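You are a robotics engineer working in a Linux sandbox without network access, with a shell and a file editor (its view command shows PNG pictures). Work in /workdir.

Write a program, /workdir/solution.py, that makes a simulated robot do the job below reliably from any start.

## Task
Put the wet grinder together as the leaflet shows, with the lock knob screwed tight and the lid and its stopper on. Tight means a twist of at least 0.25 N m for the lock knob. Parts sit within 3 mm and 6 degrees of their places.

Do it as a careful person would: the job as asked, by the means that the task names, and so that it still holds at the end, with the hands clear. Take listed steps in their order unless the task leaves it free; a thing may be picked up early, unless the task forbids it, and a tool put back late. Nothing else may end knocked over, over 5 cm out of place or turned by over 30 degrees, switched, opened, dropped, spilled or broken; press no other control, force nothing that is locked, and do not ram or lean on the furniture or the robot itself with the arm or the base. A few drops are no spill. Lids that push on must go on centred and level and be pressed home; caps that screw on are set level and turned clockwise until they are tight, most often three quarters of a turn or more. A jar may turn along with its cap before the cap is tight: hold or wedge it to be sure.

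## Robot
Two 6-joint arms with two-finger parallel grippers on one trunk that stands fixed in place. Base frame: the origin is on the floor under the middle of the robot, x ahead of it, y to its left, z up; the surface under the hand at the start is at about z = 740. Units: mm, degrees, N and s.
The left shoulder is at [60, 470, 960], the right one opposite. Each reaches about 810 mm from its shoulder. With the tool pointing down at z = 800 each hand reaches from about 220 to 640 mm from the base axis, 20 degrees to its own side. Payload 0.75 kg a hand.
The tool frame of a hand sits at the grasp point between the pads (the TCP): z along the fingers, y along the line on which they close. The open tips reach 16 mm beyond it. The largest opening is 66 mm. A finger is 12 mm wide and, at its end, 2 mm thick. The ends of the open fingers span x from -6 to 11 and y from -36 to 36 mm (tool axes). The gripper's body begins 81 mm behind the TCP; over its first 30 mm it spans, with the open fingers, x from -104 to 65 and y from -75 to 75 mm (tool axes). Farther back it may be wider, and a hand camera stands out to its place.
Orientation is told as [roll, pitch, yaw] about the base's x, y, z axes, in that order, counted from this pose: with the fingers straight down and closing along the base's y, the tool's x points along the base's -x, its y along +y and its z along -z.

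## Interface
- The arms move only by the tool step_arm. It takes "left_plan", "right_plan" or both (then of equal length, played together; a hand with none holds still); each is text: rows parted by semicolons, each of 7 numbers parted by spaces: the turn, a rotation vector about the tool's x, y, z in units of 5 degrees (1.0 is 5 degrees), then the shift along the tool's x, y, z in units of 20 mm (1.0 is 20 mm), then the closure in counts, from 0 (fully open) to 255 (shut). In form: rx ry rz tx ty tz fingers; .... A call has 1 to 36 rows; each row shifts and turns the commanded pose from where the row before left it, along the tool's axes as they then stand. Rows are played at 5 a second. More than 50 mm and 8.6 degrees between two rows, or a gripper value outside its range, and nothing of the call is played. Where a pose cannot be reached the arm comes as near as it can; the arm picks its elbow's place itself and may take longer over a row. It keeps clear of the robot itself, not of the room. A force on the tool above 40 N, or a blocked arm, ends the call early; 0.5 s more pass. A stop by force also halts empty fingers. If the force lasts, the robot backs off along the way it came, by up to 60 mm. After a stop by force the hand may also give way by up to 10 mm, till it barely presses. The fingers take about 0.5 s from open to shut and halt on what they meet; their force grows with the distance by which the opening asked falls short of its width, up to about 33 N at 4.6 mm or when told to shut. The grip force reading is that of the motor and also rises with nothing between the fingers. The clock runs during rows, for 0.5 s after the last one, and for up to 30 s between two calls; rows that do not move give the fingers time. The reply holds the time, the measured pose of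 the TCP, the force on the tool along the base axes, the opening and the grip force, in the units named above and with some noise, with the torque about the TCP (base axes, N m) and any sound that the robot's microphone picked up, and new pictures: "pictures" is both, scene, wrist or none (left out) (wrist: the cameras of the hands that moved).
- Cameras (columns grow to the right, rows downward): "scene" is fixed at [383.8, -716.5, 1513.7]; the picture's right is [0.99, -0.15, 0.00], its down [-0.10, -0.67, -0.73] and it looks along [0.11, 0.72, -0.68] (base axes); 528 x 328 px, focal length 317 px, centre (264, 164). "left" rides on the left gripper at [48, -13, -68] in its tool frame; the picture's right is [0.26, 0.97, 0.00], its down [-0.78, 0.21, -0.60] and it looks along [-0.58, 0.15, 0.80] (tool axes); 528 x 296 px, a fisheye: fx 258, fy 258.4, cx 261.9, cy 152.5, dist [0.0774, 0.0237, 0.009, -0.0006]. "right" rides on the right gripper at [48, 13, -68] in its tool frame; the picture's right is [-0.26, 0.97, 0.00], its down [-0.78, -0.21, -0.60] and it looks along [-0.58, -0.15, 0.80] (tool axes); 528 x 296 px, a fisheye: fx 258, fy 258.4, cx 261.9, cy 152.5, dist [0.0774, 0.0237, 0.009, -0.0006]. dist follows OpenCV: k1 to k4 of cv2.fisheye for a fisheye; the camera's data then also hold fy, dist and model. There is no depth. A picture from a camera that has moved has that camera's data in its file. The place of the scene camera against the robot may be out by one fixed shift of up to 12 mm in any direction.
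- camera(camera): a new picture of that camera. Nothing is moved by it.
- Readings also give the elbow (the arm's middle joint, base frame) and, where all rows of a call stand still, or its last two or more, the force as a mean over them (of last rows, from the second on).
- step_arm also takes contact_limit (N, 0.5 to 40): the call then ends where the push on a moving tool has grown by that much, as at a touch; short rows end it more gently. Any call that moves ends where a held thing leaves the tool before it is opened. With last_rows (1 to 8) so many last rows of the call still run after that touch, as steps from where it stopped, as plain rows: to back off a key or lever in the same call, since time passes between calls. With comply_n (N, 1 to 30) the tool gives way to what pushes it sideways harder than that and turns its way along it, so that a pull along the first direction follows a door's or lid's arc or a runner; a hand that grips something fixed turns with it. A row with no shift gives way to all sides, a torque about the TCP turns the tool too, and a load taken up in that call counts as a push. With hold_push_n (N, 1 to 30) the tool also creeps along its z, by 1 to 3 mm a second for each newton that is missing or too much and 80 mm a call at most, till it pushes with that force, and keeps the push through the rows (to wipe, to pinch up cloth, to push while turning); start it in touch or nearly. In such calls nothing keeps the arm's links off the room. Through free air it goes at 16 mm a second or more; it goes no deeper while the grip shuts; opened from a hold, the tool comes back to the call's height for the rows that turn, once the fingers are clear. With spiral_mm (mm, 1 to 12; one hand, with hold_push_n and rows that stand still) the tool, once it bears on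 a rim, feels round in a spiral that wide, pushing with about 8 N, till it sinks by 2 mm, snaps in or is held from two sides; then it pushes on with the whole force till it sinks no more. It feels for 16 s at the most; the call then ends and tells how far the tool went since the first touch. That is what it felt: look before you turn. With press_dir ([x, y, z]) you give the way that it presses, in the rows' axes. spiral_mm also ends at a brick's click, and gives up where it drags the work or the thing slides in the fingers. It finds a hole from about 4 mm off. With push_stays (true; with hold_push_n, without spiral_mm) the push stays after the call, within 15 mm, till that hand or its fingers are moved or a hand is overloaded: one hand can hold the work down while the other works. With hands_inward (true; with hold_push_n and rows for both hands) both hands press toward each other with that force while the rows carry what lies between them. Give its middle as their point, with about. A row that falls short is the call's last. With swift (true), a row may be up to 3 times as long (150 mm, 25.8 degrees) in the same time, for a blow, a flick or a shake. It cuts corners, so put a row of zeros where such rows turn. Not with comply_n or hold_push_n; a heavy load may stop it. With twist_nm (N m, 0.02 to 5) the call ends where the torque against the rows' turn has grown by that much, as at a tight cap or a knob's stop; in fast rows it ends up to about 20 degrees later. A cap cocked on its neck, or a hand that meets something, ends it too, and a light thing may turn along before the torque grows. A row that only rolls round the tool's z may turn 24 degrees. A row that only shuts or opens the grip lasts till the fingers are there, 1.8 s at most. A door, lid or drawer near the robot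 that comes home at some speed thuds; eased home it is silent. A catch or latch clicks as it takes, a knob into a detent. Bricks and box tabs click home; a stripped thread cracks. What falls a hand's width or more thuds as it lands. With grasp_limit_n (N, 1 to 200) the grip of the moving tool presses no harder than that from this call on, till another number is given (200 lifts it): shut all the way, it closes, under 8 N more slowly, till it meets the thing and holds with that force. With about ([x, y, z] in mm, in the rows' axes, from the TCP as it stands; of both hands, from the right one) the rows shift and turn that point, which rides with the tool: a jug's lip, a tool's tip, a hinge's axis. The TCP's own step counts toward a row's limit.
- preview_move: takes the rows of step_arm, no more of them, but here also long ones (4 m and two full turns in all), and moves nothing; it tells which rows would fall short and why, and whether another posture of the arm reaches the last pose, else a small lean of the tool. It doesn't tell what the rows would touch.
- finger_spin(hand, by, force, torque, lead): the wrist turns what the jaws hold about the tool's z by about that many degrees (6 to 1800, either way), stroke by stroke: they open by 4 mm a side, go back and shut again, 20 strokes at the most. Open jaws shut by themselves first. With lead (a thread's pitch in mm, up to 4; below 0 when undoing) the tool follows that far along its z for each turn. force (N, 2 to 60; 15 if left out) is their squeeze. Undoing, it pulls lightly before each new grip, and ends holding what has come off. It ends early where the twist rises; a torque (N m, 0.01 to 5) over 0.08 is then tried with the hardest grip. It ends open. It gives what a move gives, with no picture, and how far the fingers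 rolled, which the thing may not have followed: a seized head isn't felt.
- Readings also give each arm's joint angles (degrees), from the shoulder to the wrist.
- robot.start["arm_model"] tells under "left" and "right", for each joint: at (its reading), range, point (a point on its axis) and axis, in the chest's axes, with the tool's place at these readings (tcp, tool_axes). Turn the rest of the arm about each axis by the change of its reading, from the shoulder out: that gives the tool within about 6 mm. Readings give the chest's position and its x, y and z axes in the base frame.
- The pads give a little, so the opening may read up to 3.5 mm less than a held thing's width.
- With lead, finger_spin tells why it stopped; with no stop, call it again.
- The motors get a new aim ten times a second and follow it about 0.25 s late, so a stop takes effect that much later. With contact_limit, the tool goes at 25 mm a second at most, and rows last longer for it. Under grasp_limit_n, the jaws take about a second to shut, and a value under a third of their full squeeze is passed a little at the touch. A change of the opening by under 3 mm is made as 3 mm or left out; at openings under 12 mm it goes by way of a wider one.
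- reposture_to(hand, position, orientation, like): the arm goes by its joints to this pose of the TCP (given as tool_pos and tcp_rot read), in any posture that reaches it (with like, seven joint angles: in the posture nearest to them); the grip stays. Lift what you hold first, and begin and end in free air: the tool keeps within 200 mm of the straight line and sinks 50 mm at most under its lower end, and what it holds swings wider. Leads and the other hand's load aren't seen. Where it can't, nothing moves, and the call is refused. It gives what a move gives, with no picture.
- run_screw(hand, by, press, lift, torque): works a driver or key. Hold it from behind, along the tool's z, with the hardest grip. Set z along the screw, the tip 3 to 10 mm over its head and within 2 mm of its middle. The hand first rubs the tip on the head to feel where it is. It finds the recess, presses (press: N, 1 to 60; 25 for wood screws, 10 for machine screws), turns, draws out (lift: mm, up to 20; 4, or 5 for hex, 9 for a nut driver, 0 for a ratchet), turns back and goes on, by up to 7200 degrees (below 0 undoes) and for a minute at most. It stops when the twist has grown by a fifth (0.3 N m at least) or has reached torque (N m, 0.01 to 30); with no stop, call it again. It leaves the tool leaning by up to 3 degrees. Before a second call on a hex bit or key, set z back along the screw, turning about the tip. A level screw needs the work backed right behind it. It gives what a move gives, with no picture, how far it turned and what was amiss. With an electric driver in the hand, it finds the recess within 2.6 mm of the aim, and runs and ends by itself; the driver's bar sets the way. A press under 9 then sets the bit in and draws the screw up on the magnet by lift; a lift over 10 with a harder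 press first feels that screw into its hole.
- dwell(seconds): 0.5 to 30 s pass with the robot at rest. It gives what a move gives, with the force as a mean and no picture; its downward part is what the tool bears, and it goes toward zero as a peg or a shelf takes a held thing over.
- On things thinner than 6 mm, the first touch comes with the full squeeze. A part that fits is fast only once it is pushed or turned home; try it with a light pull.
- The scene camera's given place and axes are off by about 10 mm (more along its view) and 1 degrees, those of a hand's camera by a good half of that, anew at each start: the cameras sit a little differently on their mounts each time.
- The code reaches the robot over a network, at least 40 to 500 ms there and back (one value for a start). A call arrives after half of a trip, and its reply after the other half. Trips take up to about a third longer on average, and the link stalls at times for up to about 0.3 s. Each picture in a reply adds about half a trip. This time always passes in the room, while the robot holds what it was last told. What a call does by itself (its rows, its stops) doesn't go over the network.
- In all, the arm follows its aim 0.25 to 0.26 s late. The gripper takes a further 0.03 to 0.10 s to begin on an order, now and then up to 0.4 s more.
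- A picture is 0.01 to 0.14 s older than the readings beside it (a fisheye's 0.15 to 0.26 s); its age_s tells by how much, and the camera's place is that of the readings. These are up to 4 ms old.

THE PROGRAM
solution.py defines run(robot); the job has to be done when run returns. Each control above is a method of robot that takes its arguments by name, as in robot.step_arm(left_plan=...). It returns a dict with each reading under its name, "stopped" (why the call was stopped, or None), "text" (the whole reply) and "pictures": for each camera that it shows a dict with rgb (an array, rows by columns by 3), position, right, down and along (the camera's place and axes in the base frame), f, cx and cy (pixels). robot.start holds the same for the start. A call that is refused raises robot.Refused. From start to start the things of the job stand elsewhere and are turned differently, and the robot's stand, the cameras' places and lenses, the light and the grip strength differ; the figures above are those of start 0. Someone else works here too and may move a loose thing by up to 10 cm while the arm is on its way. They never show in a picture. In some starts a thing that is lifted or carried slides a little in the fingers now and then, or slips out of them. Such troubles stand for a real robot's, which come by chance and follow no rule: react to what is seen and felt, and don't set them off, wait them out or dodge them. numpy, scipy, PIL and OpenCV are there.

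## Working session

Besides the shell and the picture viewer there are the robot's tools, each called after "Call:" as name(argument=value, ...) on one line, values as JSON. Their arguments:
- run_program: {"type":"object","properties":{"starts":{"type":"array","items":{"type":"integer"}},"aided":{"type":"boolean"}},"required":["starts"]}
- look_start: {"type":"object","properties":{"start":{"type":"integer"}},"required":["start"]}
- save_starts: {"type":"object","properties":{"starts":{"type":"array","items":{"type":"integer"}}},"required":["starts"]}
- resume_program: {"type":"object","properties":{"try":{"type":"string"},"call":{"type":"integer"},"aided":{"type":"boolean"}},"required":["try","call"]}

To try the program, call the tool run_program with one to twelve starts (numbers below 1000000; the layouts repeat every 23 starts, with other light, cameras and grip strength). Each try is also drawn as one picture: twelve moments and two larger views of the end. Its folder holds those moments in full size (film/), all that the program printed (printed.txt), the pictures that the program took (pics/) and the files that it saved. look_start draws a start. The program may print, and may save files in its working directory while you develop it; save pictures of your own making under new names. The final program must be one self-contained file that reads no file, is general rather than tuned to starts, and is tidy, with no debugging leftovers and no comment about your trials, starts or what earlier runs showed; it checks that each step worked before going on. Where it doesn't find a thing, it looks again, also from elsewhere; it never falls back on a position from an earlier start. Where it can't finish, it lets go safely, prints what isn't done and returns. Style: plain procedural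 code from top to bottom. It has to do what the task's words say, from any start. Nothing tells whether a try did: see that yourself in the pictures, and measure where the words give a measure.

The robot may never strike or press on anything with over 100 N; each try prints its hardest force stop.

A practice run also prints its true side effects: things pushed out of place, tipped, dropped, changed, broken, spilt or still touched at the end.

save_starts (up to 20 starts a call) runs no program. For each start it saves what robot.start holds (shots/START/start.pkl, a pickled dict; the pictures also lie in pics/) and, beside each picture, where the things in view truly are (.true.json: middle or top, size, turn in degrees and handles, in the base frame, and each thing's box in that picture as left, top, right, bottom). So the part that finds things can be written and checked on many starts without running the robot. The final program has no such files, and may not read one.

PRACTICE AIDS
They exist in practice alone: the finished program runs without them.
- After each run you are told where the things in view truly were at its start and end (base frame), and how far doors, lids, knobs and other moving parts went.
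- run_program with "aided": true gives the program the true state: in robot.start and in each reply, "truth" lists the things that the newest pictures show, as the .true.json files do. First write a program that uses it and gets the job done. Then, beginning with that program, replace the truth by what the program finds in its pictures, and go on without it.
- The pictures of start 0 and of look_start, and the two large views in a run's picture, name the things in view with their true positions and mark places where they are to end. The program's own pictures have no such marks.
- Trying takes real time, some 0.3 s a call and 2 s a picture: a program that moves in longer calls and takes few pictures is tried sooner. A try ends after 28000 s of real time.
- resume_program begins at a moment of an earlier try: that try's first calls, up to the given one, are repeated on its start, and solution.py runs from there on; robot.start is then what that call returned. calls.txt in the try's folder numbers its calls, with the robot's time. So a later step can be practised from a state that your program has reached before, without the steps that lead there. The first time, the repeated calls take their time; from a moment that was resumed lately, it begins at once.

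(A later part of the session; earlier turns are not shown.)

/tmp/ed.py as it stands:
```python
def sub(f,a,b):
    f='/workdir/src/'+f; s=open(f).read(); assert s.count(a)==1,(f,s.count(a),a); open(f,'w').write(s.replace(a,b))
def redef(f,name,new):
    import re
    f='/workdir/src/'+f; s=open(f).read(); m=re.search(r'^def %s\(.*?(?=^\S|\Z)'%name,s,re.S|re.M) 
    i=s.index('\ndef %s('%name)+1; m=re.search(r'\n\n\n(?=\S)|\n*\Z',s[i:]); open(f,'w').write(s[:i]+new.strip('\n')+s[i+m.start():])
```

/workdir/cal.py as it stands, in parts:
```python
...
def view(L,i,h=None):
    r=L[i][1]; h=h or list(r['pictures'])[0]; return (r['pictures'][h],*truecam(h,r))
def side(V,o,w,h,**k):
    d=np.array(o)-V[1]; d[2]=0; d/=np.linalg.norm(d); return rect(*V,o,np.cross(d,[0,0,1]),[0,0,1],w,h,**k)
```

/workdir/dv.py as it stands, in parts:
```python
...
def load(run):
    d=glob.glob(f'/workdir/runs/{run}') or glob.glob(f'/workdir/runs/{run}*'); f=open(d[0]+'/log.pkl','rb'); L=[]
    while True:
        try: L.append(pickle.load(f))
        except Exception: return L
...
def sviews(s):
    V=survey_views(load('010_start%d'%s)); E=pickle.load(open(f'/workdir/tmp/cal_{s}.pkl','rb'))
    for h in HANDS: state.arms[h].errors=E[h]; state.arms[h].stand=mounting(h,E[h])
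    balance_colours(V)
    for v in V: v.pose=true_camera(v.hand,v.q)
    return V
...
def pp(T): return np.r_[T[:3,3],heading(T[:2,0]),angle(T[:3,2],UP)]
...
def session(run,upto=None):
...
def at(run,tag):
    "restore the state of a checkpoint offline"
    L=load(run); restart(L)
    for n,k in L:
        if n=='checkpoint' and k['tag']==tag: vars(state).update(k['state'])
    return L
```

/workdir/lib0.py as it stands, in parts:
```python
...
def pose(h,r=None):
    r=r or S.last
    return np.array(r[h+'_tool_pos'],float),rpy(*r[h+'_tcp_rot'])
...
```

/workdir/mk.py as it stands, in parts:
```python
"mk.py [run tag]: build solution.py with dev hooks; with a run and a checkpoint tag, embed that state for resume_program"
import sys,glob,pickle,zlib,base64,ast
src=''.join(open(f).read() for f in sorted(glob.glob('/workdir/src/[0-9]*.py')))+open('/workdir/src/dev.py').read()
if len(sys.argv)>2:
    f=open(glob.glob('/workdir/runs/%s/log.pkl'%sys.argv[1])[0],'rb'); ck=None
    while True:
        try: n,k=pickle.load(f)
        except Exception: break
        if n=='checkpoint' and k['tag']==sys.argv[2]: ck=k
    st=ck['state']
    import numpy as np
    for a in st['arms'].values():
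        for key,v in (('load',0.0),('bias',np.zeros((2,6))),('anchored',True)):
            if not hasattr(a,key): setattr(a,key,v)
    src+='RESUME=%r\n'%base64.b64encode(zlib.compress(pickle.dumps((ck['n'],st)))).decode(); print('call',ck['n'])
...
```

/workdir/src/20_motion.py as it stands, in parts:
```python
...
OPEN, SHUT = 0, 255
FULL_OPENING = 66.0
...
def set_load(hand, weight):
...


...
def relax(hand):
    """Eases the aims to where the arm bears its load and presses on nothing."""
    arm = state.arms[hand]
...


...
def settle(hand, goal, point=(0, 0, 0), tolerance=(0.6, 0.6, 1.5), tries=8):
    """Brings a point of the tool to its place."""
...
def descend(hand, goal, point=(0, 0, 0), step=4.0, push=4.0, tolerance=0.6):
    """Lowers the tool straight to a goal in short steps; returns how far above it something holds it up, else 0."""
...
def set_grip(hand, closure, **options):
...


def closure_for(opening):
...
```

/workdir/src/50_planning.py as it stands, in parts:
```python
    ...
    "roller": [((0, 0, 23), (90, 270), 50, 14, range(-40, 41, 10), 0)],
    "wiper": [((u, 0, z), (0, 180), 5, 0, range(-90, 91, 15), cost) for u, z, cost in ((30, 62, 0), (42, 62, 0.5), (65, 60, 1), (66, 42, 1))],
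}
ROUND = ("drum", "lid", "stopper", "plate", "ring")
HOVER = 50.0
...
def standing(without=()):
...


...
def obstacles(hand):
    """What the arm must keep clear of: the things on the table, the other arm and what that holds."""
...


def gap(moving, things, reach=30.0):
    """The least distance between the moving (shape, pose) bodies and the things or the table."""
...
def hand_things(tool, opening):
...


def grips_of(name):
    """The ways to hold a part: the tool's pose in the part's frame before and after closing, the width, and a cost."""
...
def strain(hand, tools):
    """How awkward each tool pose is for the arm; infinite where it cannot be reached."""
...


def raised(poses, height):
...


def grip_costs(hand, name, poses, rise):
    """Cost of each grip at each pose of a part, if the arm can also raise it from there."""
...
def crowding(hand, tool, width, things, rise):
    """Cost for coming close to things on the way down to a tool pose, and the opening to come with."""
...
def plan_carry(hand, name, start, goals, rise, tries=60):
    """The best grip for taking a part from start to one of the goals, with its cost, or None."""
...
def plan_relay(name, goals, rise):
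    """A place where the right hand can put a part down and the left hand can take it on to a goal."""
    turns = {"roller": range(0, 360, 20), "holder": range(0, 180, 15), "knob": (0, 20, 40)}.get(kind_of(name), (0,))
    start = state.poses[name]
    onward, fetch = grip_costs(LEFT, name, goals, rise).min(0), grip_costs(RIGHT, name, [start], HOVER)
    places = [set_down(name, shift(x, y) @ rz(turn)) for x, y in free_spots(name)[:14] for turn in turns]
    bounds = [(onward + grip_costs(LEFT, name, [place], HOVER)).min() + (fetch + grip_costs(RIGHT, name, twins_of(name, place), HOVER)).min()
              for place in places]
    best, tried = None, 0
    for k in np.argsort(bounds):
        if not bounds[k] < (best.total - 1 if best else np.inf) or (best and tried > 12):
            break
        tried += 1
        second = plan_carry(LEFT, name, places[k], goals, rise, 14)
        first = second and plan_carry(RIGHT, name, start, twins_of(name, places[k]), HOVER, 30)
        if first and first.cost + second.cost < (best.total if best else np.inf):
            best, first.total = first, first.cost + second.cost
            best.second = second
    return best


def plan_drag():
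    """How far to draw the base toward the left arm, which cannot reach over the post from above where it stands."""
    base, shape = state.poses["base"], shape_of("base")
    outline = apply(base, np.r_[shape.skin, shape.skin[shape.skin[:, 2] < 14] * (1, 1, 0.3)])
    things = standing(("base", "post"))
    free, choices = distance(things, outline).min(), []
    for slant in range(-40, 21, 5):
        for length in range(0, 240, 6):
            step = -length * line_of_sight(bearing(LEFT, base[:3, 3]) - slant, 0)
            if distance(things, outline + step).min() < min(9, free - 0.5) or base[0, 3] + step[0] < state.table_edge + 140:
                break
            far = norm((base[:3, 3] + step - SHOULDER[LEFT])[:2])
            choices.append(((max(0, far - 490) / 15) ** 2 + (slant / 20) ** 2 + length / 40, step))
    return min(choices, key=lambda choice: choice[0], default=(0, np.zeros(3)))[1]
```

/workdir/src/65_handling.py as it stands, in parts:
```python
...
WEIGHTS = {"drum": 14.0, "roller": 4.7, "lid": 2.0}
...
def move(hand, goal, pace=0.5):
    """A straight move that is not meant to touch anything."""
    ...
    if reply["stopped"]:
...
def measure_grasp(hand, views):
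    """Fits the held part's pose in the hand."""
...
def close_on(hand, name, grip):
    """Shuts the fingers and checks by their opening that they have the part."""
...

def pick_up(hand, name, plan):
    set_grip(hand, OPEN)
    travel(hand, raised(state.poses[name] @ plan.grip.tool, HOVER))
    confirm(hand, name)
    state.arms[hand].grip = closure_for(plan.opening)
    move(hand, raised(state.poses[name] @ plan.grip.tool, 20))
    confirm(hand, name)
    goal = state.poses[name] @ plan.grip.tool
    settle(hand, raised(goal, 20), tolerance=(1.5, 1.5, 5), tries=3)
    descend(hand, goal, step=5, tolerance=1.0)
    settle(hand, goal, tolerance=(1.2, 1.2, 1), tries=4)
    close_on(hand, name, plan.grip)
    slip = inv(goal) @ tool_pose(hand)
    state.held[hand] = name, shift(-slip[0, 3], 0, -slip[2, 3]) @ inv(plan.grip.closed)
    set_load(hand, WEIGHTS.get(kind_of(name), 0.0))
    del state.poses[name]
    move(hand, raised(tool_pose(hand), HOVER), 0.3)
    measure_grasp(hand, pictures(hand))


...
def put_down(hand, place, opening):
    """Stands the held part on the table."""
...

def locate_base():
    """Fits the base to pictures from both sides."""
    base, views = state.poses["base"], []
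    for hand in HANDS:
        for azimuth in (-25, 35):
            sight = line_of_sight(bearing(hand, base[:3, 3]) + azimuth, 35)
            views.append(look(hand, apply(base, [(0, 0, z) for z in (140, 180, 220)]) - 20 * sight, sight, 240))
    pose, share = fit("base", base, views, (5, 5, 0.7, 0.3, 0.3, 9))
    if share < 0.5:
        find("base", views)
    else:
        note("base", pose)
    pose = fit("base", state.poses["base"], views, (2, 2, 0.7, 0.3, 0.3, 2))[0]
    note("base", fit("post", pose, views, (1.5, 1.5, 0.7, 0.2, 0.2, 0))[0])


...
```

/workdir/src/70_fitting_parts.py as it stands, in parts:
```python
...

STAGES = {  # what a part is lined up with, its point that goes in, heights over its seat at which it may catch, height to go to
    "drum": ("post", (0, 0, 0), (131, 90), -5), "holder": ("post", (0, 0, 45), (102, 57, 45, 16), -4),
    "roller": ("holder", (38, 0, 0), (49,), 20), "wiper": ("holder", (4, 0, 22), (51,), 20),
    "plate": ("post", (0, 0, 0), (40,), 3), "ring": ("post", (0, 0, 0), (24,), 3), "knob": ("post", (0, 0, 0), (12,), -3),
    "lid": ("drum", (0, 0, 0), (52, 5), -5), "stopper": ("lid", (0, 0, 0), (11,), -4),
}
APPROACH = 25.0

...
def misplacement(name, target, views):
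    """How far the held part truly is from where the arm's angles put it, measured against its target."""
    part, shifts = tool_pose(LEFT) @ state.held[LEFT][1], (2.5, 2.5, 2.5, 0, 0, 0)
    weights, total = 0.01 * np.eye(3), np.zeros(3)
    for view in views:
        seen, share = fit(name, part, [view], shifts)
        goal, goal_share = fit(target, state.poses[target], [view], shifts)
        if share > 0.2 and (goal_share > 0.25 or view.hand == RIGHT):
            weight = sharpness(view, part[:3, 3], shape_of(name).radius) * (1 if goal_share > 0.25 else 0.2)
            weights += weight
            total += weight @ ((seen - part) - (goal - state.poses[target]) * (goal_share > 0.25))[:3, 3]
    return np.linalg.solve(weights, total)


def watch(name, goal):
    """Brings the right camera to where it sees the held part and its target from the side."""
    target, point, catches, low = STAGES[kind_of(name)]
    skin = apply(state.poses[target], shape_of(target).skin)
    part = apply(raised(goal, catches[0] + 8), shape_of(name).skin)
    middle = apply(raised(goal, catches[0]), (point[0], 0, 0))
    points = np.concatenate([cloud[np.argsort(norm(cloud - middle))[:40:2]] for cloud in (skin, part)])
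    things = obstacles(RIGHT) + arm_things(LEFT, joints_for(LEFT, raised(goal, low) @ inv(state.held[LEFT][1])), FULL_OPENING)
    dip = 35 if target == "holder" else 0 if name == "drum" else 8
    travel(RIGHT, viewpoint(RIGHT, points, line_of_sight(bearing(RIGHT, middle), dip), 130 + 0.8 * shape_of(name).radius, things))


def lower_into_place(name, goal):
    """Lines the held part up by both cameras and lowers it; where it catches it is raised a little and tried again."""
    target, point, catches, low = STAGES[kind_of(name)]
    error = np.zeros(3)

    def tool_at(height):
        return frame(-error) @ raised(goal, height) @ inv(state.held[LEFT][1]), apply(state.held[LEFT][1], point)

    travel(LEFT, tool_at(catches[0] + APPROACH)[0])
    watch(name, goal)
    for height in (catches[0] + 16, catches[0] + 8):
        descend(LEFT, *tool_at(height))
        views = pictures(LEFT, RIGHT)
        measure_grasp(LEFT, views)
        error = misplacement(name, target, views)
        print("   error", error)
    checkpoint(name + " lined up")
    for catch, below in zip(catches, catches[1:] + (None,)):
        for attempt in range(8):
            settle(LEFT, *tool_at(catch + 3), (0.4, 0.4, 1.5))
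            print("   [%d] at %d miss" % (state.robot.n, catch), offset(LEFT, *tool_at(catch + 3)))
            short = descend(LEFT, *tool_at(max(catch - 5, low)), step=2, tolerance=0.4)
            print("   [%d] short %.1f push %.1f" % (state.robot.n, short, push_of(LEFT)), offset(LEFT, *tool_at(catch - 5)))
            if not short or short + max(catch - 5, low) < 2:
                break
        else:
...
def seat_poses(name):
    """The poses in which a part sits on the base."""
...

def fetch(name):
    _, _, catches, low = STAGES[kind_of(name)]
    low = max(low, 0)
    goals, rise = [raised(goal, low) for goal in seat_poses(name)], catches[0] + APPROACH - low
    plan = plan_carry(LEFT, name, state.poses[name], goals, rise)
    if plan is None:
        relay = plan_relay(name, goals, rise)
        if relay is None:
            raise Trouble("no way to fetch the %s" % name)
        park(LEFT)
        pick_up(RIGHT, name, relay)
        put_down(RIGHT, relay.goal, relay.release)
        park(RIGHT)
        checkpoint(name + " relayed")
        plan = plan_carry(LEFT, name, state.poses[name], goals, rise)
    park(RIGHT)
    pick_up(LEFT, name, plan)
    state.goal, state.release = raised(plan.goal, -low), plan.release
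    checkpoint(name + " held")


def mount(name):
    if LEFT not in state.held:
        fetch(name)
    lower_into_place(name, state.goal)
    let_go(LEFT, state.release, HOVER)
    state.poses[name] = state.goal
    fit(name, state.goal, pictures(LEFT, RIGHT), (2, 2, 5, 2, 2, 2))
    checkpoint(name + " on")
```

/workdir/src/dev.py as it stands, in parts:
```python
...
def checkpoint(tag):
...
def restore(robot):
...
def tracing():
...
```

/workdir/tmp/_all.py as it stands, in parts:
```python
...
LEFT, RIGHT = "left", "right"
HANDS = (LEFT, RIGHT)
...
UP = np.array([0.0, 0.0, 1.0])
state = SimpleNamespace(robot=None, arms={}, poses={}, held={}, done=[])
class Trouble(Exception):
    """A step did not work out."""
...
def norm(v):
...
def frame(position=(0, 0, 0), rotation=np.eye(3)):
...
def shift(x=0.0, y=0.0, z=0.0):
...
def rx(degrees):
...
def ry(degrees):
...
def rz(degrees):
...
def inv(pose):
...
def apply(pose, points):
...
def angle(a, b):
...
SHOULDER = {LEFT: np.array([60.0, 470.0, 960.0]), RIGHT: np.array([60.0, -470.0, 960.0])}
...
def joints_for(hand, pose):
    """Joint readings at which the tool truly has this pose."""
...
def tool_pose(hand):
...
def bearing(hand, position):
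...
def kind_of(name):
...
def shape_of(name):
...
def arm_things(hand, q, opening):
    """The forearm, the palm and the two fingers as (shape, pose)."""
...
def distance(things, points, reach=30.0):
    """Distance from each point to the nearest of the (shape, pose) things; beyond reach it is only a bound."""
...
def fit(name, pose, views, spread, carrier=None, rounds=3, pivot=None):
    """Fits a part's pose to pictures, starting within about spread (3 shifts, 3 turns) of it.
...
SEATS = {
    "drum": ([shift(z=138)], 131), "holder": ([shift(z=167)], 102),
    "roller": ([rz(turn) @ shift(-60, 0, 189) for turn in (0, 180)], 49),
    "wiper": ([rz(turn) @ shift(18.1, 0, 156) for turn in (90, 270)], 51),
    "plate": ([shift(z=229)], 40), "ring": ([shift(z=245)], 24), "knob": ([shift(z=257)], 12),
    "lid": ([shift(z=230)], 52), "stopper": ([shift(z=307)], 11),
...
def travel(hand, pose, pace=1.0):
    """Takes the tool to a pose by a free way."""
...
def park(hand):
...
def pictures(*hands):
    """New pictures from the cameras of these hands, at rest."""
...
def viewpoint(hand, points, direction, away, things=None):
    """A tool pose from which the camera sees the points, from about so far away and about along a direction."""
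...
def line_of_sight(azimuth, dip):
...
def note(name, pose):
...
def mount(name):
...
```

View /workdir/tmp/a.png

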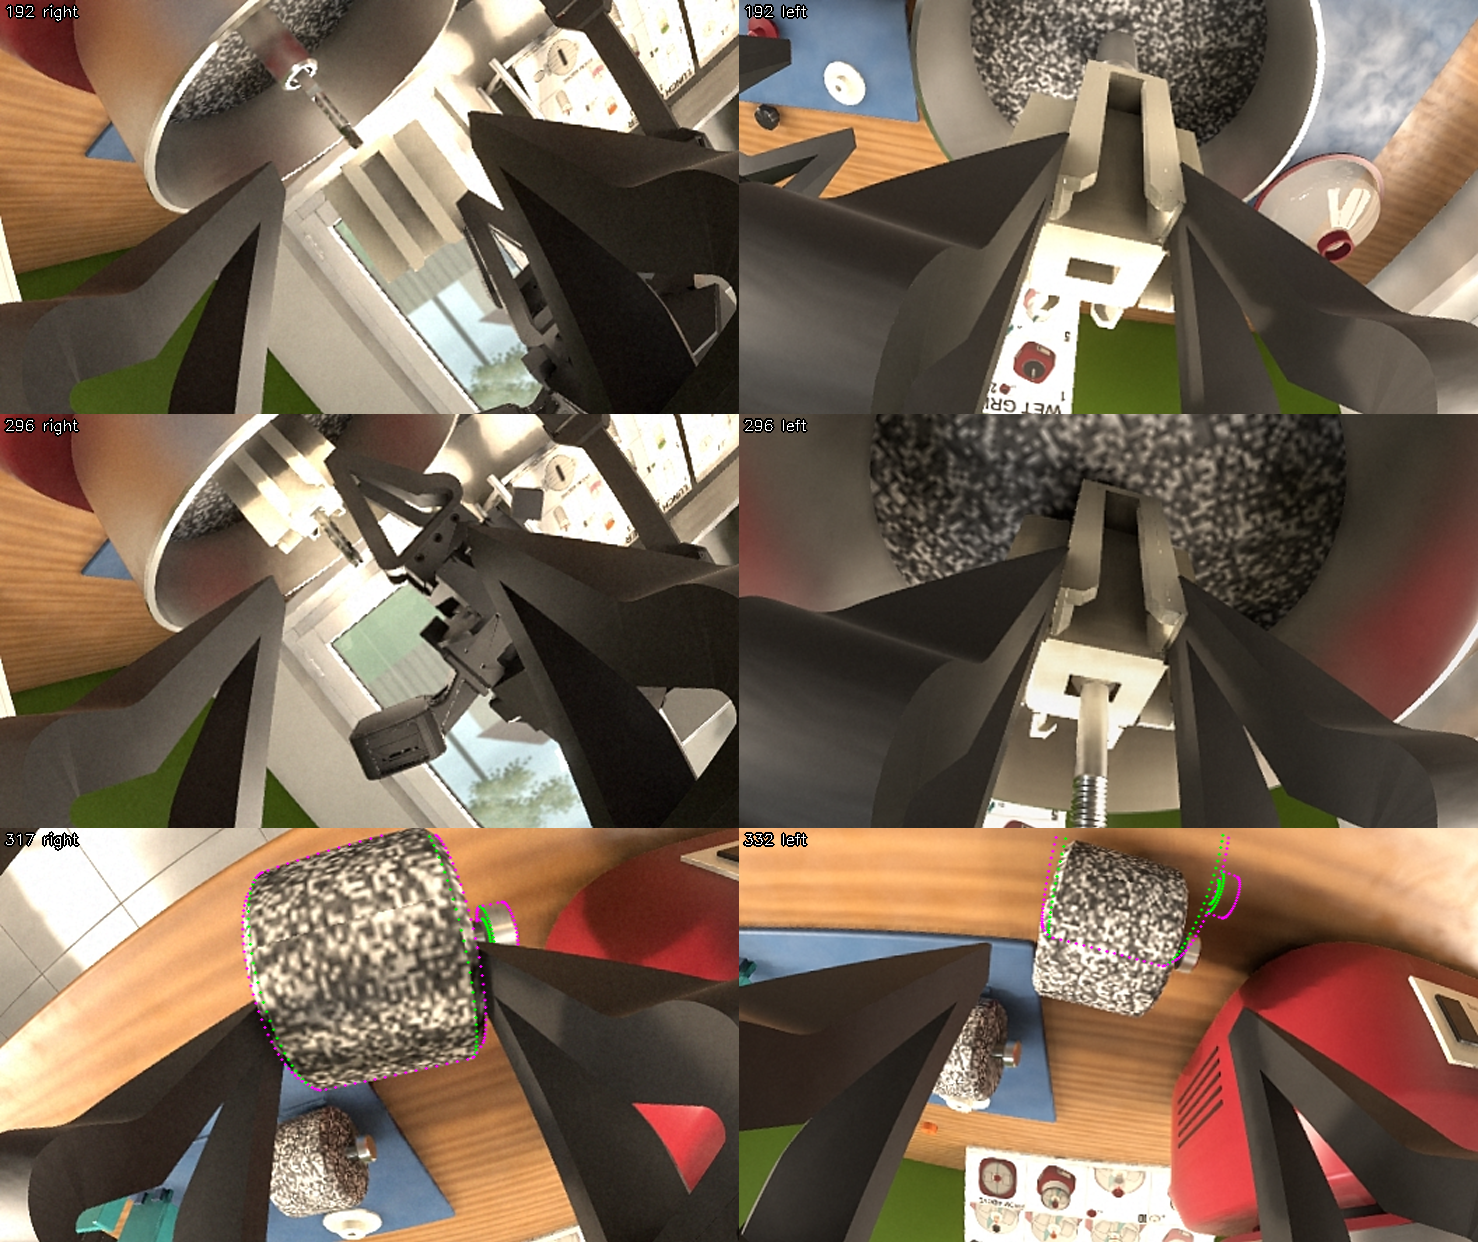

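```bash
cd /workdir && cat > /tmp/e1.py <<'E'
exec(open('/tmp/ed.py').read())
F='50_planning.py'
sub(F,"            best.second = second\n","")
sub(F,'''def plan_drag():''','''def handy_grips(hand, name, poses, rise, count):
    """The best few grips for a part at one of the poses."""
    things, grips, found = standing([name]), grips_of(name), {}
    costs = grip_costs(hand, name, poses, rise)
    for k, g in zip(*np.unravel_index(np.argsort(costs, None)[:90], costs.shape)):
        if np.isfinite(costs[k, g]) and g not in found and len(found) < count:
            cost, opening = crowding(hand, poses[k] @ grips[g].tool, grips[g].width, things, rise)
            if np.isfinite(cost):
                found[g] = SimpleNamespace(cost=costs[k, g] + cost, grip=grips[g], goal=poses[k], opening=opening, release=opening)
    return list(found.values())


def hands_apart(give, take, width):
    """The least gap between two hands on one part, as the one comes and the other leaves."""
    wide, backs = min(width + 22, FULL_OPENING), [shift(z=-back) for back in (0, 20, 45)]
    cases = [(hand_things(give @ back, wide), hand_things(take, width)) for back in backs]
    cases += [(hand_things(take @ back, wide), hand_things(give, width)) for back in backs]
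    return min(distance(still, np.concatenate([apply(pose, shape.skin) for shape, pose in moving])).min() for moving, still in cases)


def meeting_place(name, give, take):
    """The cost and the pose of a part at which both arms can hold it by these tool poses."""
    turns = np.array([rz(yaw) @ ry(pitch) @ rx(roll) for yaw in range(0, 360, 20) for pitch in (-30, 0, 30) for roll in range(-60, 61, 30)])
    poses = np.concatenate([shift(x, y, z) @ turns for x in (300, 380) for y in (-110, -30) for z in (940, 1040)])
    costs = sum(strain(hand, poses @ tool @ shift(z=-back)) for hand, tool in ((RIGHT, give), (LEFT, take)) for back in (0, HOVER)) / 2
    costs += (angle(poses[:, :3, 2], UP) / 50) ** 2
    things = standing([name])
    for k in np.argsort(costs)[:40]:
        if np.isfinite(costs[k]):
            right, left = ([arm_things(hand, joints_for(hand, poses[k] @ tool @ shift(z=-back)), FULL_OPENING) for back in (0, HOVER)]
                           for hand, tool in ((RIGHT, give), (LEFT, take)))
            if min([gap(arm, things, 40) for arm in right + left] + [gap(right[0][:1], left[0], 40), gap(left[0][:1], right[0], 40)]) > 35:
                return costs[k], poses[k]
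    return np.inf, None


def plan_handover(name, gives, goals, rise):
    """Of the right hand's grips, the one from which the left can best take a part on to a goal, and where they meet."""
    twins = [rx(turn) for turn in range(-120, 121, 30)] if kind_of(name) == "roller" else [np.eye(4)]
    pairs = []
    for give, take, twin in product(gives, handy_grips(LEFT, name, goals, rise, 10), twins):
        if 55 < angle(give.grip.tool[:3, 2], (twin @ take.grip.tool)[:3, 2]) < 150:
            pairs.append((give.cost + take.cost, give, take, twin))
    best, tried = None, 0
    for cost, give, take, twin in sorted(pairs, key=lambda pair: pair[0]):
        if best and (tried > 25 or cost > best.cost):
            break
        apart = hands_apart(give.grip.tool, twin @ take.grip.tool, take.grip.width)
        if apart > 5:
            more, place = meeting_place(name, give.grip.tool, twin @ take.grip.tool)
            cost, tried = cost + more + (max(0, 15 - apart) / 4) ** 2, tried + 1
            if cost < (best.cost if best else np.inf):
                best = SimpleNamespace(cost=cost, give=give, take=take, twin=twin, place=place, apart=apart)
    return best


def plan_drag():''')
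F='65_handling.py'
sub(F,'''def locate_base():''','''def hand_over(name, plan):
    """The right hand holds its part out, and the left hand takes it."""
    travel(RIGHT, plan.place @ inv(state.held[RIGHT][1]))
    measure_grasp(RIGHT, pictures(RIGHT))
    part, grip = tool_pose(RIGHT) @ state.held[RIGHT][1] @ plan.twin, plan.take.grip
    set_grip(LEFT, OPEN)
    travel(LEFT, part @ grip.tool @ shift(z=-HOVER))
    for back in (22, 0):
        part, share = fit(name, part, pictures(LEFT), (2.5, 2.5, 2.5, 1, 1, 1))
        if share < 0.15:
            raise Trouble("the left camera does not see the %s in the right hand" % name)
        state.arms[LEFT].grip = closure_for(grip.width + 20)
        move(LEFT, part @ grip.tool @ shift(z=-back), 0.3)
    settle(LEFT, part @ grip.tool, tolerance=(1, 1, 1))
    close_on(LEFT, name, grip)
    take_as_held(LEFT, name, part, grip)
    del state.held[RIGHT]
    set_load(RIGHT, 0.0)
    for hand in HANDS:
        relax(hand)
    set_grip(RIGHT, closure_for(grip.width + 20))
    move(RIGHT, tool_pose(RIGHT) @ shift(z=-HOVER), 0.4)
    measure_grasp(LEFT, pictures(LEFT))


def locate_base():''')
sub(F,'''def pick_up(hand, name, plan):''','''def take_as_held(hand, name, pose, grip):
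    """Notes a part as held; the closing fingers have centred it between them."""
    slip = inv(pose @ grip.tool) @ tool_pose(hand)
    state.held[hand] = name, shift(-slip[0, 3], 0, -slip[2, 3]) @ inv(grip.closed)
    set_load(hand, WEIGHTS.get(kind_of(name), 0.0))


def pick_up(hand, name, plan):''')
sub(F,'''    slip = inv(goal) @ tool_pose(hand)
    state.held[hand] = name, shift(-slip[0, 3], 0, -slip[2, 3]) @ inv(plan.grip.closed)
    set_load(hand, WEIGHTS.get(kind_of(name), 0.0))
    del state.poses[name]
''','''    take_as_held(hand, name, state.poses.pop(name), plan.grip)
''')
F='70_fitting_parts.py'
s=open('/workdir/src/'+F).read(); i=s.index('STAGES = {'); j=s.index('APPROACH')
s=s[:i]+'''STAGES = {  # what a part is lined up with, its point that goes in; over its seat: where it is clear, may catch, is to go
    "drum": ("post", (0, 0, 0), 131, (131, 90), -5), "holder": ("post", (0, 0, 45), 102, (57, 45, 16), -4),
    "roller": ("holder", (38, 0, 0), 49, (49,), 20), "wiper": ("holder", (4, 0, 22), 51, (51,), -4),
    "plate": ("post", (0, 0, 0), 40, (40,), 3), "ring": ("post", (0, 0, 0), 24, (24,), 3),
    "knob": ("post", (0, 0, 0), 12, (12,), -3), "lid": ("drum", (0, 0, 0), 52, (5,), -5), "stopper": ("lid", (0, 0, 0), 11, (11,), -4),
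}
'''+s[j:]; open('/workdir/src/'+F,'w').write(s)
sub(F,"if share > 0.2 and (goal_share > 0.25 or view.hand == RIGHT):","if share > 0.2 and (goal_share > 0.4 or view.hand == RIGHT):")
redef(F,'watch','''
def watch(name, goal, azimuth):
    """Brings the right camera to where it sees the held part and its target from the side."""
    target, point, clear, _, low = STAGES[kind_of(name)]
    skin = apply(state.poses[target], shape_of(target).skin)
    part = apply(raised(goal, clear + 8), shape_of(name).skin)
    middle = apply(raised(goal, clear), (point[0], 0, 0))
    points = np.concatenate([cloud[np.argsort(norm(cloud - middle))[:40:2]] for cloud in (skin, part)])
    things = obstacles(RIGHT) + arm_things(LEFT, joints_for(LEFT, raised(goal, low) @ inv(state.held[LEFT][1])), FULL_OPENING)
    sight = line_of_sight(bearing(RIGHT, middle) + azimuth, 0 if name == "drum" else 28)
    travel(RIGHT, viewpoint(RIGHT, points, sight, 130 + 0.8 * shape_of(name).radius, things))
''')
sub(F,'''    target, point, catches, low = STAGES[kind_of(name)]
    error''','''    target, point, clear, catches, low = STAGES[kind_of(name)]
    error''')
sub(F,'''    travel(LEFT, tool_at(catches[0] + APPROACH)[0])
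    watch(name, goal)
    for height in (catches[0] + 16, catches[0] + 8):
        descend(LEFT, *tool_at(height))
        views = pictures(LEFT, RIGHT)
        measure_grasp(LEFT, views)
        error = misplacement(name, target, views)
        print("   error", error)
    checkpoint(name + " lined up")
''','''    travel(LEFT, tool_at(clear + APPROACH)[0])
    descend(LEFT, *tool_at(clear + 10))
    views = []
    for azimuth in (40, -40):
        watch(name, goal, azimuth)
        views += pictures(RIGHT)
    views += pictures(LEFT)
    measure_grasp(LEFT, views)
    error = misplacement(name, target, views)
    print("   error", error, "views %.0f apart" % angle(*[v.pose[:3, 3] - tool_pose(LEFT)[:3, 3] for v in views[:2]]))
    checkpoint(name + " lined up")
    descend(LEFT, *tool_at(catches[0] + 5))
''')
redef(F,'fetch','''
def fetch(name):
    _, _, clear, _, low = STAGES[kind_of(name)]
    low = max(low, 0)
    goals, rise = [raised(goal, low) for goal in seat_poses(name)], clear + APPROACH - low
    plan = plan_carry(LEFT, name, state.poses[name], goals, rise)
    if plan is None and kind_of(name) in ("roller", "wiper"):
        handover = plan_handover(name, handy_grips(RIGHT, name, [state.poses[name]], HOVER, 25), goals, rise)
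        if handover is None:
            raise Trouble("no way to fetch the %s" % name)
        park(LEFT)
        pick_up(RIGHT, name, handover.give)
        hand_over(name, handover)
        park(RIGHT)
        plan = handover.take
    else:
        if plan is None:
            relay = plan_relay(name, goals, rise)
            if relay is None:
                raise Trouble("no way to fetch the %s" % name)
            park(LEFT)
            pick_up(RIGHT, name, relay)
            put_down(RIGHT, relay.goal, relay.release)
            plan = plan_carry(LEFT, name, state.poses[name], goals, rise)
        park(RIGHT)
        pick_up(LEFT, name, plan)
    state.goal, state.release = raised(plan.goal, -low), plan.release
    checkpoint(name + " held")
''')
E
python3 /tmp/e1.py; cat /tmp/t_plan.py; grep -n "def angle" -A2 src/10*
```

```text
exec(open('/workdir/dv.py').read())
def desc(h,T): 
    return '%s lean %.0f q %s'%(T[:3,3].round(),angle(T[:3,2],-UP),joints_for(h,T).round().astype(int))
for s in map(int,sys.argv[1:]):
    if glob.glob('runs/012_start%d'%s): session('012_start%d'%s)
    else: sviews(s)
    state.poses,state.table_edge=pickle.load(open(f'tmp/poses_{s}.pkl','rb')); P=state.poses
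    st=plan_drag(); B=P['base']; d0=norm((B[:3,3]-SHOULDER[LEFT])[:2]); sl=wrap(heading(-st)-bearing(LEFT,B[:3,3])); note('base',frame(st)@B); B=P['base']
    print('S',s,'d %.0f->%.0f drag %.0f slant %.0f'%(d0,norm((B[:3,3]-SHOULDER[LEFT])[:2]),norm(st),sl),end=' ')
    t0=time.time()
    for n in ('drum','holder','roller 1','roller 2','plate','ring','knob','lid','stopper'):
        seats,rise=SEATS[kind_of(n)]; seat=B@seats[n.endswith('2')]
        if kind_of(n)=='roller': goals=twins_of(n,raised(seat,26)); rise-=26
        else: goals=twins_of(n,seat)
        if n in('drum','lid'): p=plan_carry(LEFT,n,P[n],goals,rise+15); q=p
        else: p=plan_relay(n,goals,rise+15); q=p and p.second
        if not p: print(' ',n[:3],'NONE',end='')
        elif len(sys.argv)<4: print('\n  ',n,'cost %.1f %.1f'%(p.cost,q.cost),pp(p.goal).round(),p.opening,p.release,q.opening,q.release,desc(LEFT,q.goal@q.grip.tool),end='')
        else: print(' ',n[:3],'%.0f/%.0f'%(p.cost,q.cost),end='')
        P[n]=seat
    print(' %.0fs'%(time.time()-t0))
96:def angle(a, b):
97-    return np.degrees(np.arccos(np.clip(unit(a) @ unit(b), -1, 1)))
98-
```

```bash
cd /workdir && cat > /tmp/t_plan.py <<'E'
exec(open('/workdir/dv.py').read())
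def desc(h,T): return 'lean %.0f q %s'%(angle(T[:3,2],-UP),joints_for(h,T).round().astype(int))
names=sys.argv[1].split(',')
for s in map(int,sys.argv[2:]):
    if glob.glob('runs/012_start%d'%s): session('012_start%d'%s)
    else: sviews(s)
    state.poses,state.table_edge=pickle.load(open(f'tmp/poses_{s}.pkl','rb')); P=state.poses
    st=plan_drag(); B=P['base']; d0=norm((B[:3,3]-SHOULDER[LEFT])[:2]); note('base',frame(st)@B); B=P['base']
    print('S',s,'d %.0f->%.0f'%(d0,norm((B[:3,3]-SHOULDER[LEFT])[:2])),end=' ')
    t0=time.time()
    for n in ('drum','holder','roller 1','roller 2','wiper 1','wiper 2','plate','ring','knob','lid','stopper'):
        _,_,clear,_,low=STAGES[kind_of(n)]; low=max(low,0); goals,rise=[raised(g,low) for g in seat_poses(n)],clear+APPROACH-low
        if kind_of(n) in names or names==['all']:
            if n in('drum','lid'): p=plan_carry(LEFT,n,P[n],goals,rise); t=p and '%.0f'%p.cost
            elif kind_of(n) in('roller','wiper'):
                p=plan_handover(n,handy_grips(RIGHT,n,[P[n]],HOVER,25),goals,rise); t=p and '%.0f=%.0f+%.0f a%.0f'%(p.cost,p.give.cost,p.take.cost,p.apart)
                if p and len(sys.argv)<5: t+='\n      at %s give %s %s take %s %s seat %s\n'%(pp(p.place).round(),p.give.grip.tool[:3,3].round(),desc(RIGHT,p.place@p.give.grip.tool),p.take.grip.tool[:3,3].round(),desc(LEFT,p.place@p.twin@p.take.grip.tool),desc(LEFT,p.take.goal@p.take.grip.tool))
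            else: p=plan_relay(n,goals,rise); t=p and '%.0f'%p.total
            print(' ',n[:3],t or 'NONE',end='')
        P[n]=B@SEATS[kind_of(n)][0][n.endswith('2')]
    print(' %.0fs'%(time.time()-t0))
E
export OMP_NUM_THREADS=1; python3 /tmp/t_plan.py roller,wiper 0; (python3 /tmp/t_plan.py all 1 2 3 4 5 6 7 8 9 10 11 > /tmp/o1.txt 2>&1 & python3 /tmp/t_plan.py all 12 13 14 15 16 17 18 19 20 21 > /tmp/o2.txt 2>&1; wait); cat /tmp/o1.txt /tmp/o2.txt
```

```text
S 0 d 580->496   rol 3=0+2 a14
      at [ 300.  -30. 1040.  160.   30.] give [-0. -2. 31.] lean 40 q [ 57   1  96  13  44 -19] take [-0. -0. 32.] lean 40 q [ 51  20  72  37  67 114] seat lean 20 q [ 51  33  59 -18  78  69]
  rol 3=0+1 a13
      at [ 300. -110.  940.   80.    0.] give [-0. -5. 30.] lean 10 q [51 19 81 10 84 58] take [ 0.  0. 32.] lean 70 q [ 88  49  63 -75  70 -72] seat lean 20 q [ 44  11  93 -18  64  66]
  wip NONE  wip NONE 2s
S 1 d 593->499   dru 3  hol 6  rol 3=0+1 a14  rol 3=0+1 a13  wip NONE  wip NONE  pla 4  rin 11  kno 1  lid 1  sto 1 7s
S 2 d 552->499   dru 3  hol 4  rol 3=0+1 a12  rol 3=0+1 a13  wip NONE  wip NONE  pla 3  rin 1  kno 1  lid 1  sto 1 7s
S 3 d 563->498   dru 3  hol 10  rol 3=0+1 a14  rol 3=0+1 a13  wip NONE  wip NONE  pla 5  rin 1  kno 1  lid 1  sto 1 6s
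S 4 d 588->499   dru 3  hol 8  rol 3=0+1 a12  rol 3=0+1 a13  wip NONE  wip NONE  pla 1  rin 7  kno 2  lid 1  sto 1 6s
S 5 d 583->493   dru 3  hol 4  rol 3=0+1 a14  rol 3=0+1 a13  wip NONE  wip NONE  pla 2  rin 3  kno 0  lid 2  sto 1 5s
S 6 d 555->495   dru 3  hol 5  rol 3=0+1 a12  rol 3=0+1 a14  wip NONE  wip NONE  pla 0  rin 1  kno 1  lid 1  sto 1 6s
S 7 d 574->499   dru 3  hol 5  rol 3=0+1 a12  rol 3=0+1 a13  wip NONE  wip NONE  pla 1  rin 2  kno 3  lid 1  sto 1 6s
S 8 d 588->498   dru 3  hol 25  rol 4=0+2 a13  rol 3=0+1 a14  wip NONE  wip NONE  pla 2  rin 2  kno 6  lid 1  sto 1 5s
S 9 d 562->491   dru 3  hol 7  rol 3=0+1 a12  rol 3=0+1 a13  wip NONE  wip NONE  pla 2  rin 1  kno 1  lid 1  sto 1 7s
S 10 d 563->491   dru 3  hol 2  rol 3=0+1 a14  rol 3=0+1 a13  wip NONE  wip NONE  pla 5  rin 7  kno 5  lid 2  sto 2 5s
S 11 d 591->496   dru 3  hol 1  rol 3=0+1 a14  rol 3=0+1 a13  wip NONE  wip NONE  pla 4  rin 6  kno 4  lid 1  sto 1 6s
S 12 d 590->495   dru 3  hol 6  rol 3=0+2 a12  rol 3=0+1 a13  wip NONE  wip NONE  pla 4  rin 1  kno 3  lid 1  sto 2 7s
S 13 d 610->499   dru 3  hol 3  rol 3=0+2 a12  rol 3=0+1 a13  wip NONE  wip NONE  pla 8  rin 1  kno 2  lid 2  sto 1 7s
S 14 d 540->492   dru 3  hol 1  rol 3=0+1 a12  rol 4=0+2 a13  wip NONE  wip NONE  pla 4  rin 7  kno 4  lid 1  sto 2 5s
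S 15 d 569->491   dru 3  hol 2  rol 3=0+2 a14  rol 3=0+2 a14  wip NONE  wip NONE  pla 10  rin 7  kno 14  lid 1  sto 1 6s
S 16 d 641->500   dru 3  hol 3  rol 3=0+1 a14  rol 4=0+1 a13  wip NONE  wip NONE  pla 5  rin 6  kno 3  lid 1  sto 2 8s
S 17 d 577->491   dru 3  hol 3  rol 4=0+2 a14  rol 3=0+1 a14  wip NONE  wip NONE  pla 2  rin 6  kno 0  lid 1  sto 1 5s
S 18 d 669->491   dru 3  hol 2  rol 3=0+1 a12  rol 3=0+1 a13  wip NONE  wip NONE  pla 7  rin 2  kno 1  lid 1  sto 1 7s
S 19 d 567->495   dru 3  hol 7  rol 3=0+1 a14  rol 3=0+1 a13  wip NONE  wip NONE  pla 1  rin 5  kno 0  lid 1  sto 1 6s
S 20 d 605->492   dru 3  hol 6  rol 3=0+2 a14  rol 4=0+1 a13  wip NONE  wip NONE  pla 1  rin 4  kno 4  lid 1  sto 1 6s
S 21 d 541->512   dru 3  hol 2  rol 4=0+2 a12  rol 3=0+1 a13  wip NONE  wip NONE  pla 1  rin 1  kno 2  lid 1  sto 1 7s
```

```bash
cd /workdir && cat > /tmp/t9.py <<'E'
exec(open('/workdir/dv.py').read())
at('017_start0','holder on'); P=state.poses
for n in ('roller 1','roller 2'): P[n]=P['base']@SEATS['roller'][0][n.endswith('2')]
print(len(grips_of('wiper')))
def d(g): T=g.grip.tool; return '%s/%.0f:%.1f(%d)'%(T[[0,2],3].round().astype(int),np.degrees(np.arctan2(T[0,2],-T[2,2]))*1,g.cost,T[1,1]>0)
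for n in ('wiper 1','wiper 2'):
    G=handy_grips(RIGHT,n,[P[n]],HOVER,60); print(n,'gives',' '.join(map(d,G)))
    T=handy_grips(LEFT,n,seat_poses(n),76,30); print(' takes',' '.join(map(d,T)))
    print(' apart',sorted([(round(hands_apart(g.grip.tool,t.grip.tool,5),1),d(g),d(t)) for g in G for t in T])[::-1][:8])
E
OMP_NUM_THREADS=1 python3 /tmp/t9.py
```

```text
77
wiper 1 gives [25 67]/15:0.1(0) [27 68]/-0:0.2(0) [35 67]/-15:0.4(1) [33 68]/0:0.4(1) [28 69]/-15:0.5(0) [37 67]/15:0.7(0) [39 68]/-0:0.7(0) [36 66]/-30:0.8(1) [32 69]/15:0.8(1) [36 66]/30:0.8(0) [47 67]/-15:0.9(1) [45 68]/0:0.9(1) [40 69]/-15:1.0(0) [35 64]/45:1.1(0) [60 65]/15:1.2(0) [30 69]/30:1.2(1) [61 47]/15:1.2(0) [62 66]/-0:1.2(0) [37 64]/-45:1.2(1) [48 66]/-30:1.2(1) [63 48]/-0:1.2(0) [44 69]/15:1.2(1) [30 69]/-30:1.3(0) [59 64]/30:1.3(0) [60 46]/30:1.4(0) [68 66]/0:1.4(1) [70 65]/-15:1.4(1) [69 48]/0:1.4(1) [71 47]/-15:1.4(1) [63 67]/-15:1.6(0) [58 62]/45:1.6(0) [64 49]/-15:1.7(0) [49 64]/-45:1.7(1) [37 62]/-60:2.5(1) [71 64]/-30:1.7(1) [42 69]/30:1.7(1) [67 67]/15:1.7(1) [72 46]/-30:1.7(1) [68 49]/15:1.8(1) [42 69]/-30:1.8(0) [72 62]/-45:2.1(1) [49 62]/-60:2.9(1) [73 44]/-45:2.1(1) [32 69]/-45:2.2(0) [40 69]/45:2.2(1) [65 67]/30:2.2(1) [66 49]/30:2.2(1) [65 67]/-30:2.3(0) [66 49]/-30:2.4(0) [72 60]/-60:3.8(1) [44 69]/-45:2.6(0) [63 67]/45:2.7(1) [34 68]/-60:3.0(0) [67 67]/-45:3.1(0) [68 49]/-45:3.2(0) [46 68]/-60:3.5(0) [35 67]/-75:3.9(0) [69 66]/-60:3.9(0) [70 48]/-60:4.0(0) [47 67]/-75:4.3(0)
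 takes [27 68]/-0:0.1(0) [28 69]/-15:0.1(0) [30 69]/-30:0.4(0) [39 68]/-0:0.6(0) [40 69]/-15:0.6(0) [25 67]/15:2.2(0) [35 67]/-15:0.8(1) [36 66]/-30:0.8(1) [42 69]/-30:0.9(0) [37 67]/15:1.0(0) [33 68]/0:1.0(1) [62 66]/-0:1.1(0) [32 69]/-45:1.1(0) [61 47]/15:1.2(0) [37 64]/-45:1.2(1) [60 65]/15:1.3(0) [47 67]/-15:1.3(1) [48 66]/-30:1.3(1) [45 68]/0:1.4(1) [32 69]/15:3.5(1) [44 69]/-45:3.8(0) [60 46]/30:4.8(0) [68 66]/0:2.0(1) [44 69]/15:2.4(1) [59 64]/30:3.6(0)
 apart [(np.float64(20.7), '[70 48]/-60:4.0(0)', '[25 67]/15:2.2(0)'), (np.float64(14.0), '[72 60]/-60:3.8(1)', '[32 69]/15:3.5(1)'), (np.float64(13.9), '[72 60]/-60:3.8(1)', '[25 67]/15:2.2(0)'), (np.float64(13.9), '[69 66]/-60:3.9(0)', '[25 67]/15:2.2(0)'), (np.float64(11.9), '[70 48]/-60:4.0(0)', '[37 67]/15:1.0(0)'), (np.float64(9.3), '[73 44]/-45:2.1(1)', '[25 67]/15:2.2(0)'), (np.float64(9.1), '[69 66]/-60:3.9(0)', '[37 67]/15:1.0(0)'), (np.float64(8.0), '[72 60]/-60:3.8(1)', '[44 69]/15:2.4(1)')]
wiper 2 gives [25 67]/15:0.1(0) [27 68]/-0:0.1(0) [35 67]/-15:0.4(1) [33 68]/0:0.4(1) [28 69]/-15:0.4(0) [32 69]/15:0.6(1) [37 67]/15:0.6(0) [39 68]/-0:0.7(0) [36 66]/-30:0.7(1) [36 66]/30:0.8(0) [47 67]/-15:0.8(1) [45 68]/0:0.8(1) [40 69]/-15:1.0(0) [30 69]/30:1.1(1) [30 69]/-30:1.1(0) [37 64]/-45:1.1(1) [44 69]/15:1.1(1) [48 66]/-30:1.1(1) [35 64]/45:1.1(0) [60 65]/15:1.2(0) [62 66]/-0:1.2(0) [61 47]/15:1.2(0) [63 48]/-0:1.2(0) [68 66]/0:1.3(1) [70 65]/-15:1.3(1) [69 48]/0:1.3(1) [59 64]/30:1.3(0) [71 47]/-15:1.4(1) [60 46]/30:1.4(0) [63 67]/-15:1.5(0) [64 49]/-15:1.5(0) [42 69]/30:1.5(1) [42 69]/-30:1.6(0) [49 64]/-45:1.6(1) [67 67]/15:1.6(1) [71 64]/-30:1.6(1) [68 49]/15:1.6(1) [37 62]/-60:2.4(1) [72 46]/-30:1.6(1) [58 62]/45:1.7(0) [32 69]/-45:1.9(0) [72 62]/-45:2.0(1) [65 67]/30:2.0(1) [40 69]/45:2.0(1) [73 44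]/-45:2.1(1) [66 49]/30:2.1(1) [49 62]/-60:2.8(1) [65 67]/-30:2.1(0) [66 49]/-30:2.2(0) [44 69]/-45:2.4(0) [72 60]/-60:3.7(1) [63 67]/45:2.5(1) [34 68]/-60:2.7(0) [67 67]/-45:2.8(0) [68 49]/-45:2.9(0) [46 68]/-60:3.2(0) [35 67]/-75:3.6(0) [69 66]/-60:3.6(0) [70 48]/-60:3.7(0) [47 67]/-75:4.0(0)
 takes [32 69]/15:2.2(1) [44 69]/15:1.6(1) [25 67]/15:2.7(0) [36 66]/30:4.6(0) [37 67]/15:1.9(0) [60 46]/30:5.1(0) [59 64]/30:3.6(0) [61 47]/15:2.6(0) [60 65]/15:3.0(0) [27 68]/-0:4.0(0)
 apart [(np.float64(20.7), '[70 48]/-60:3.7(0)', '[25 67]/15:2.7(0)'), (np.float64(14.0), '[72 60]/-60:3.7(1)', '[32 69]/15:2.2(1)'), (np.float64(13.9), '[72 60]/-60:3.7(1)', '[25 67]/15:2.7(0)'), (np.float64(13.9), '[69 66]/-60:3.6(0)', '[25 67]/15:2.7(0)'), (np.float64(12.5), '[70 48]/-60:3.7(0)', '[36 66]/30:4.6(0)'), (np.float64(12.2), '[68 49]/-45:2.9(0)', '[36 66]/30:4.6(0)'), (np.float64(11.9), '[73 44]/-45:2.1(1)', '[36 66]/30:4.6(0)'), (np.float64(11.9), '[70 48]/-60:3.7(0)', '[37 67]/15:1.9(0)')]
```

```bash
cd /workdir && cat > /tmp/e1.py <<'E'
exec(open('/tmp/ed.py').read())
F='50_planning.py'
sub(F,'''    "wiper": [((u, 0, z), (0, 180), 5, 0, range(-90, 91, 15), cost) for u, z, cost in ((30, 62, 0), (42, 62, 0.5), (65, 60, 1), (66, 42, 1))],
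''','''    "wiper": [((u, 0, 62), (0, 180), 5, 0, range(-45, 46, 15), u / 30) for u in (28, 40)]
             + [((66, 0, z), (90 + 90 * side,), 5, 0, side * np.arange(30, 91, 15), 1) for z in (36, 48, 60) for side in (-1, 1)],
''')
sub(F,"handy_grips(LEFT, name, goals, rise, 10)","handy_grips(LEFT, name, goals, rise, 20)")
sub('70_fitting_parts.py',"HOVER, 25)","HOVER, 50)")
E
python3 /tmp/e1.py; sed -i 's/HOVER,25)/HOVER,50)/' /tmp/t_plan.py; export OMP_NUM_THREADS=1; python3 /tmp/t_plan.py wiper 0; (python3 /tmp/t_plan.py wiper 1 2 3 4 5 6 7 8 9 10 11 > /tmp/o1.txt 2>&1 & python3 /tmp/t_plan.py wiper 12 13 14 15 16 17 18 19 20 21 > /tmp/o2.txt 2>&1; wait); cat /tmp/o1.txt /tmp/o2.txt | cut -c1-3,17-
```

```text
S 0 d 580->496   wip 7=5+1 a17
      at [ 380.  -30. 1040. -140.   41.] give [71. -0. 65.] lean 47 q [ 68   8  80 -32  56  10] take [25.  0. 68.] lean 41 q [48 20 65 30 64 92] seat lean 0 q [45 24 75  0 79 61]
  wip 8=4+2 a14
      at [ 300.  -30. 1040. -100.   30.] give [70. -0. 42.] lean 30 q [ 54   3  82  15  68 -29] take [35.  0. 67.] lean 45 q [ 54  18  67  34  63 129] seat lean 15 q [  41   29   68  -12   72 -121]
 1s
S 1 wip 7=4+1 a17  wip 8=4+3 a14 1s
S 2 wip 7=5+1 a17  wip 9=4+3 a14 1s
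S 3 wip 7=5+1 a17  wip 8=4+3 a14 1s
S 4 wip 7=4+1 a17  wip 8=4+3 a14 1s
S 5 wip 7=5+1 a17  wip 8=4+3 a14 1s
S 6 wip 7=4+1 a17  wip 8=4+3 a14 1s
S 7 wip 7=4+1 a17  wip 8=4+3 a14 1s
S 8 wip 7=3+2 a14  wip 7=4+1 a17 1s
S 9 wip 7=4+2 a14  wip 8=4+3 a14 1s
S 1  wip 7=5+1 a17  wip 8=4+3 a14 1s
S 1  wip 7=4+1 a17  wip 8=4+3 a14 1s
S 1  wip 7=5+1 a17  wip 8=4+2 a14 1s
S 1  wip 7=5+1 a17  wip 8=4+3 a14 1s
S 1  wip 7=4+2 a14  wip 8=4+2 a14 1s
S 1  wip 8=4+2 a14  wip 8=4+2 a14 1s
S 1  wip 7=5+1 a17  wip 8=4+3 a14 1s
S 1  wip 8=4+2 a14  wip 7=4+2 a14 1s
S 1  wip 7=4+1 a17  wip 8=4+3 a14 1s
S 1  wip 7=5+1 a17  wip 8=4+3 a14 1s
S 2  wip 7=5+1 a17  wip 7=4+2 a14 1s
S 2  wip 8=5+1 a17  wip 9=2+4 a15 1s
```

```bash
cd /workdir && cat > /tmp/main.py <<'E'
def run(robot):
    restore(robot); tracing()
    for name in ('roller 1','roller 2','wiper 1','wiper 2','plate','ring'):
        mount(name)
E
python3 mk.py 017_start0 'holder on'
```

```text
call 300
```

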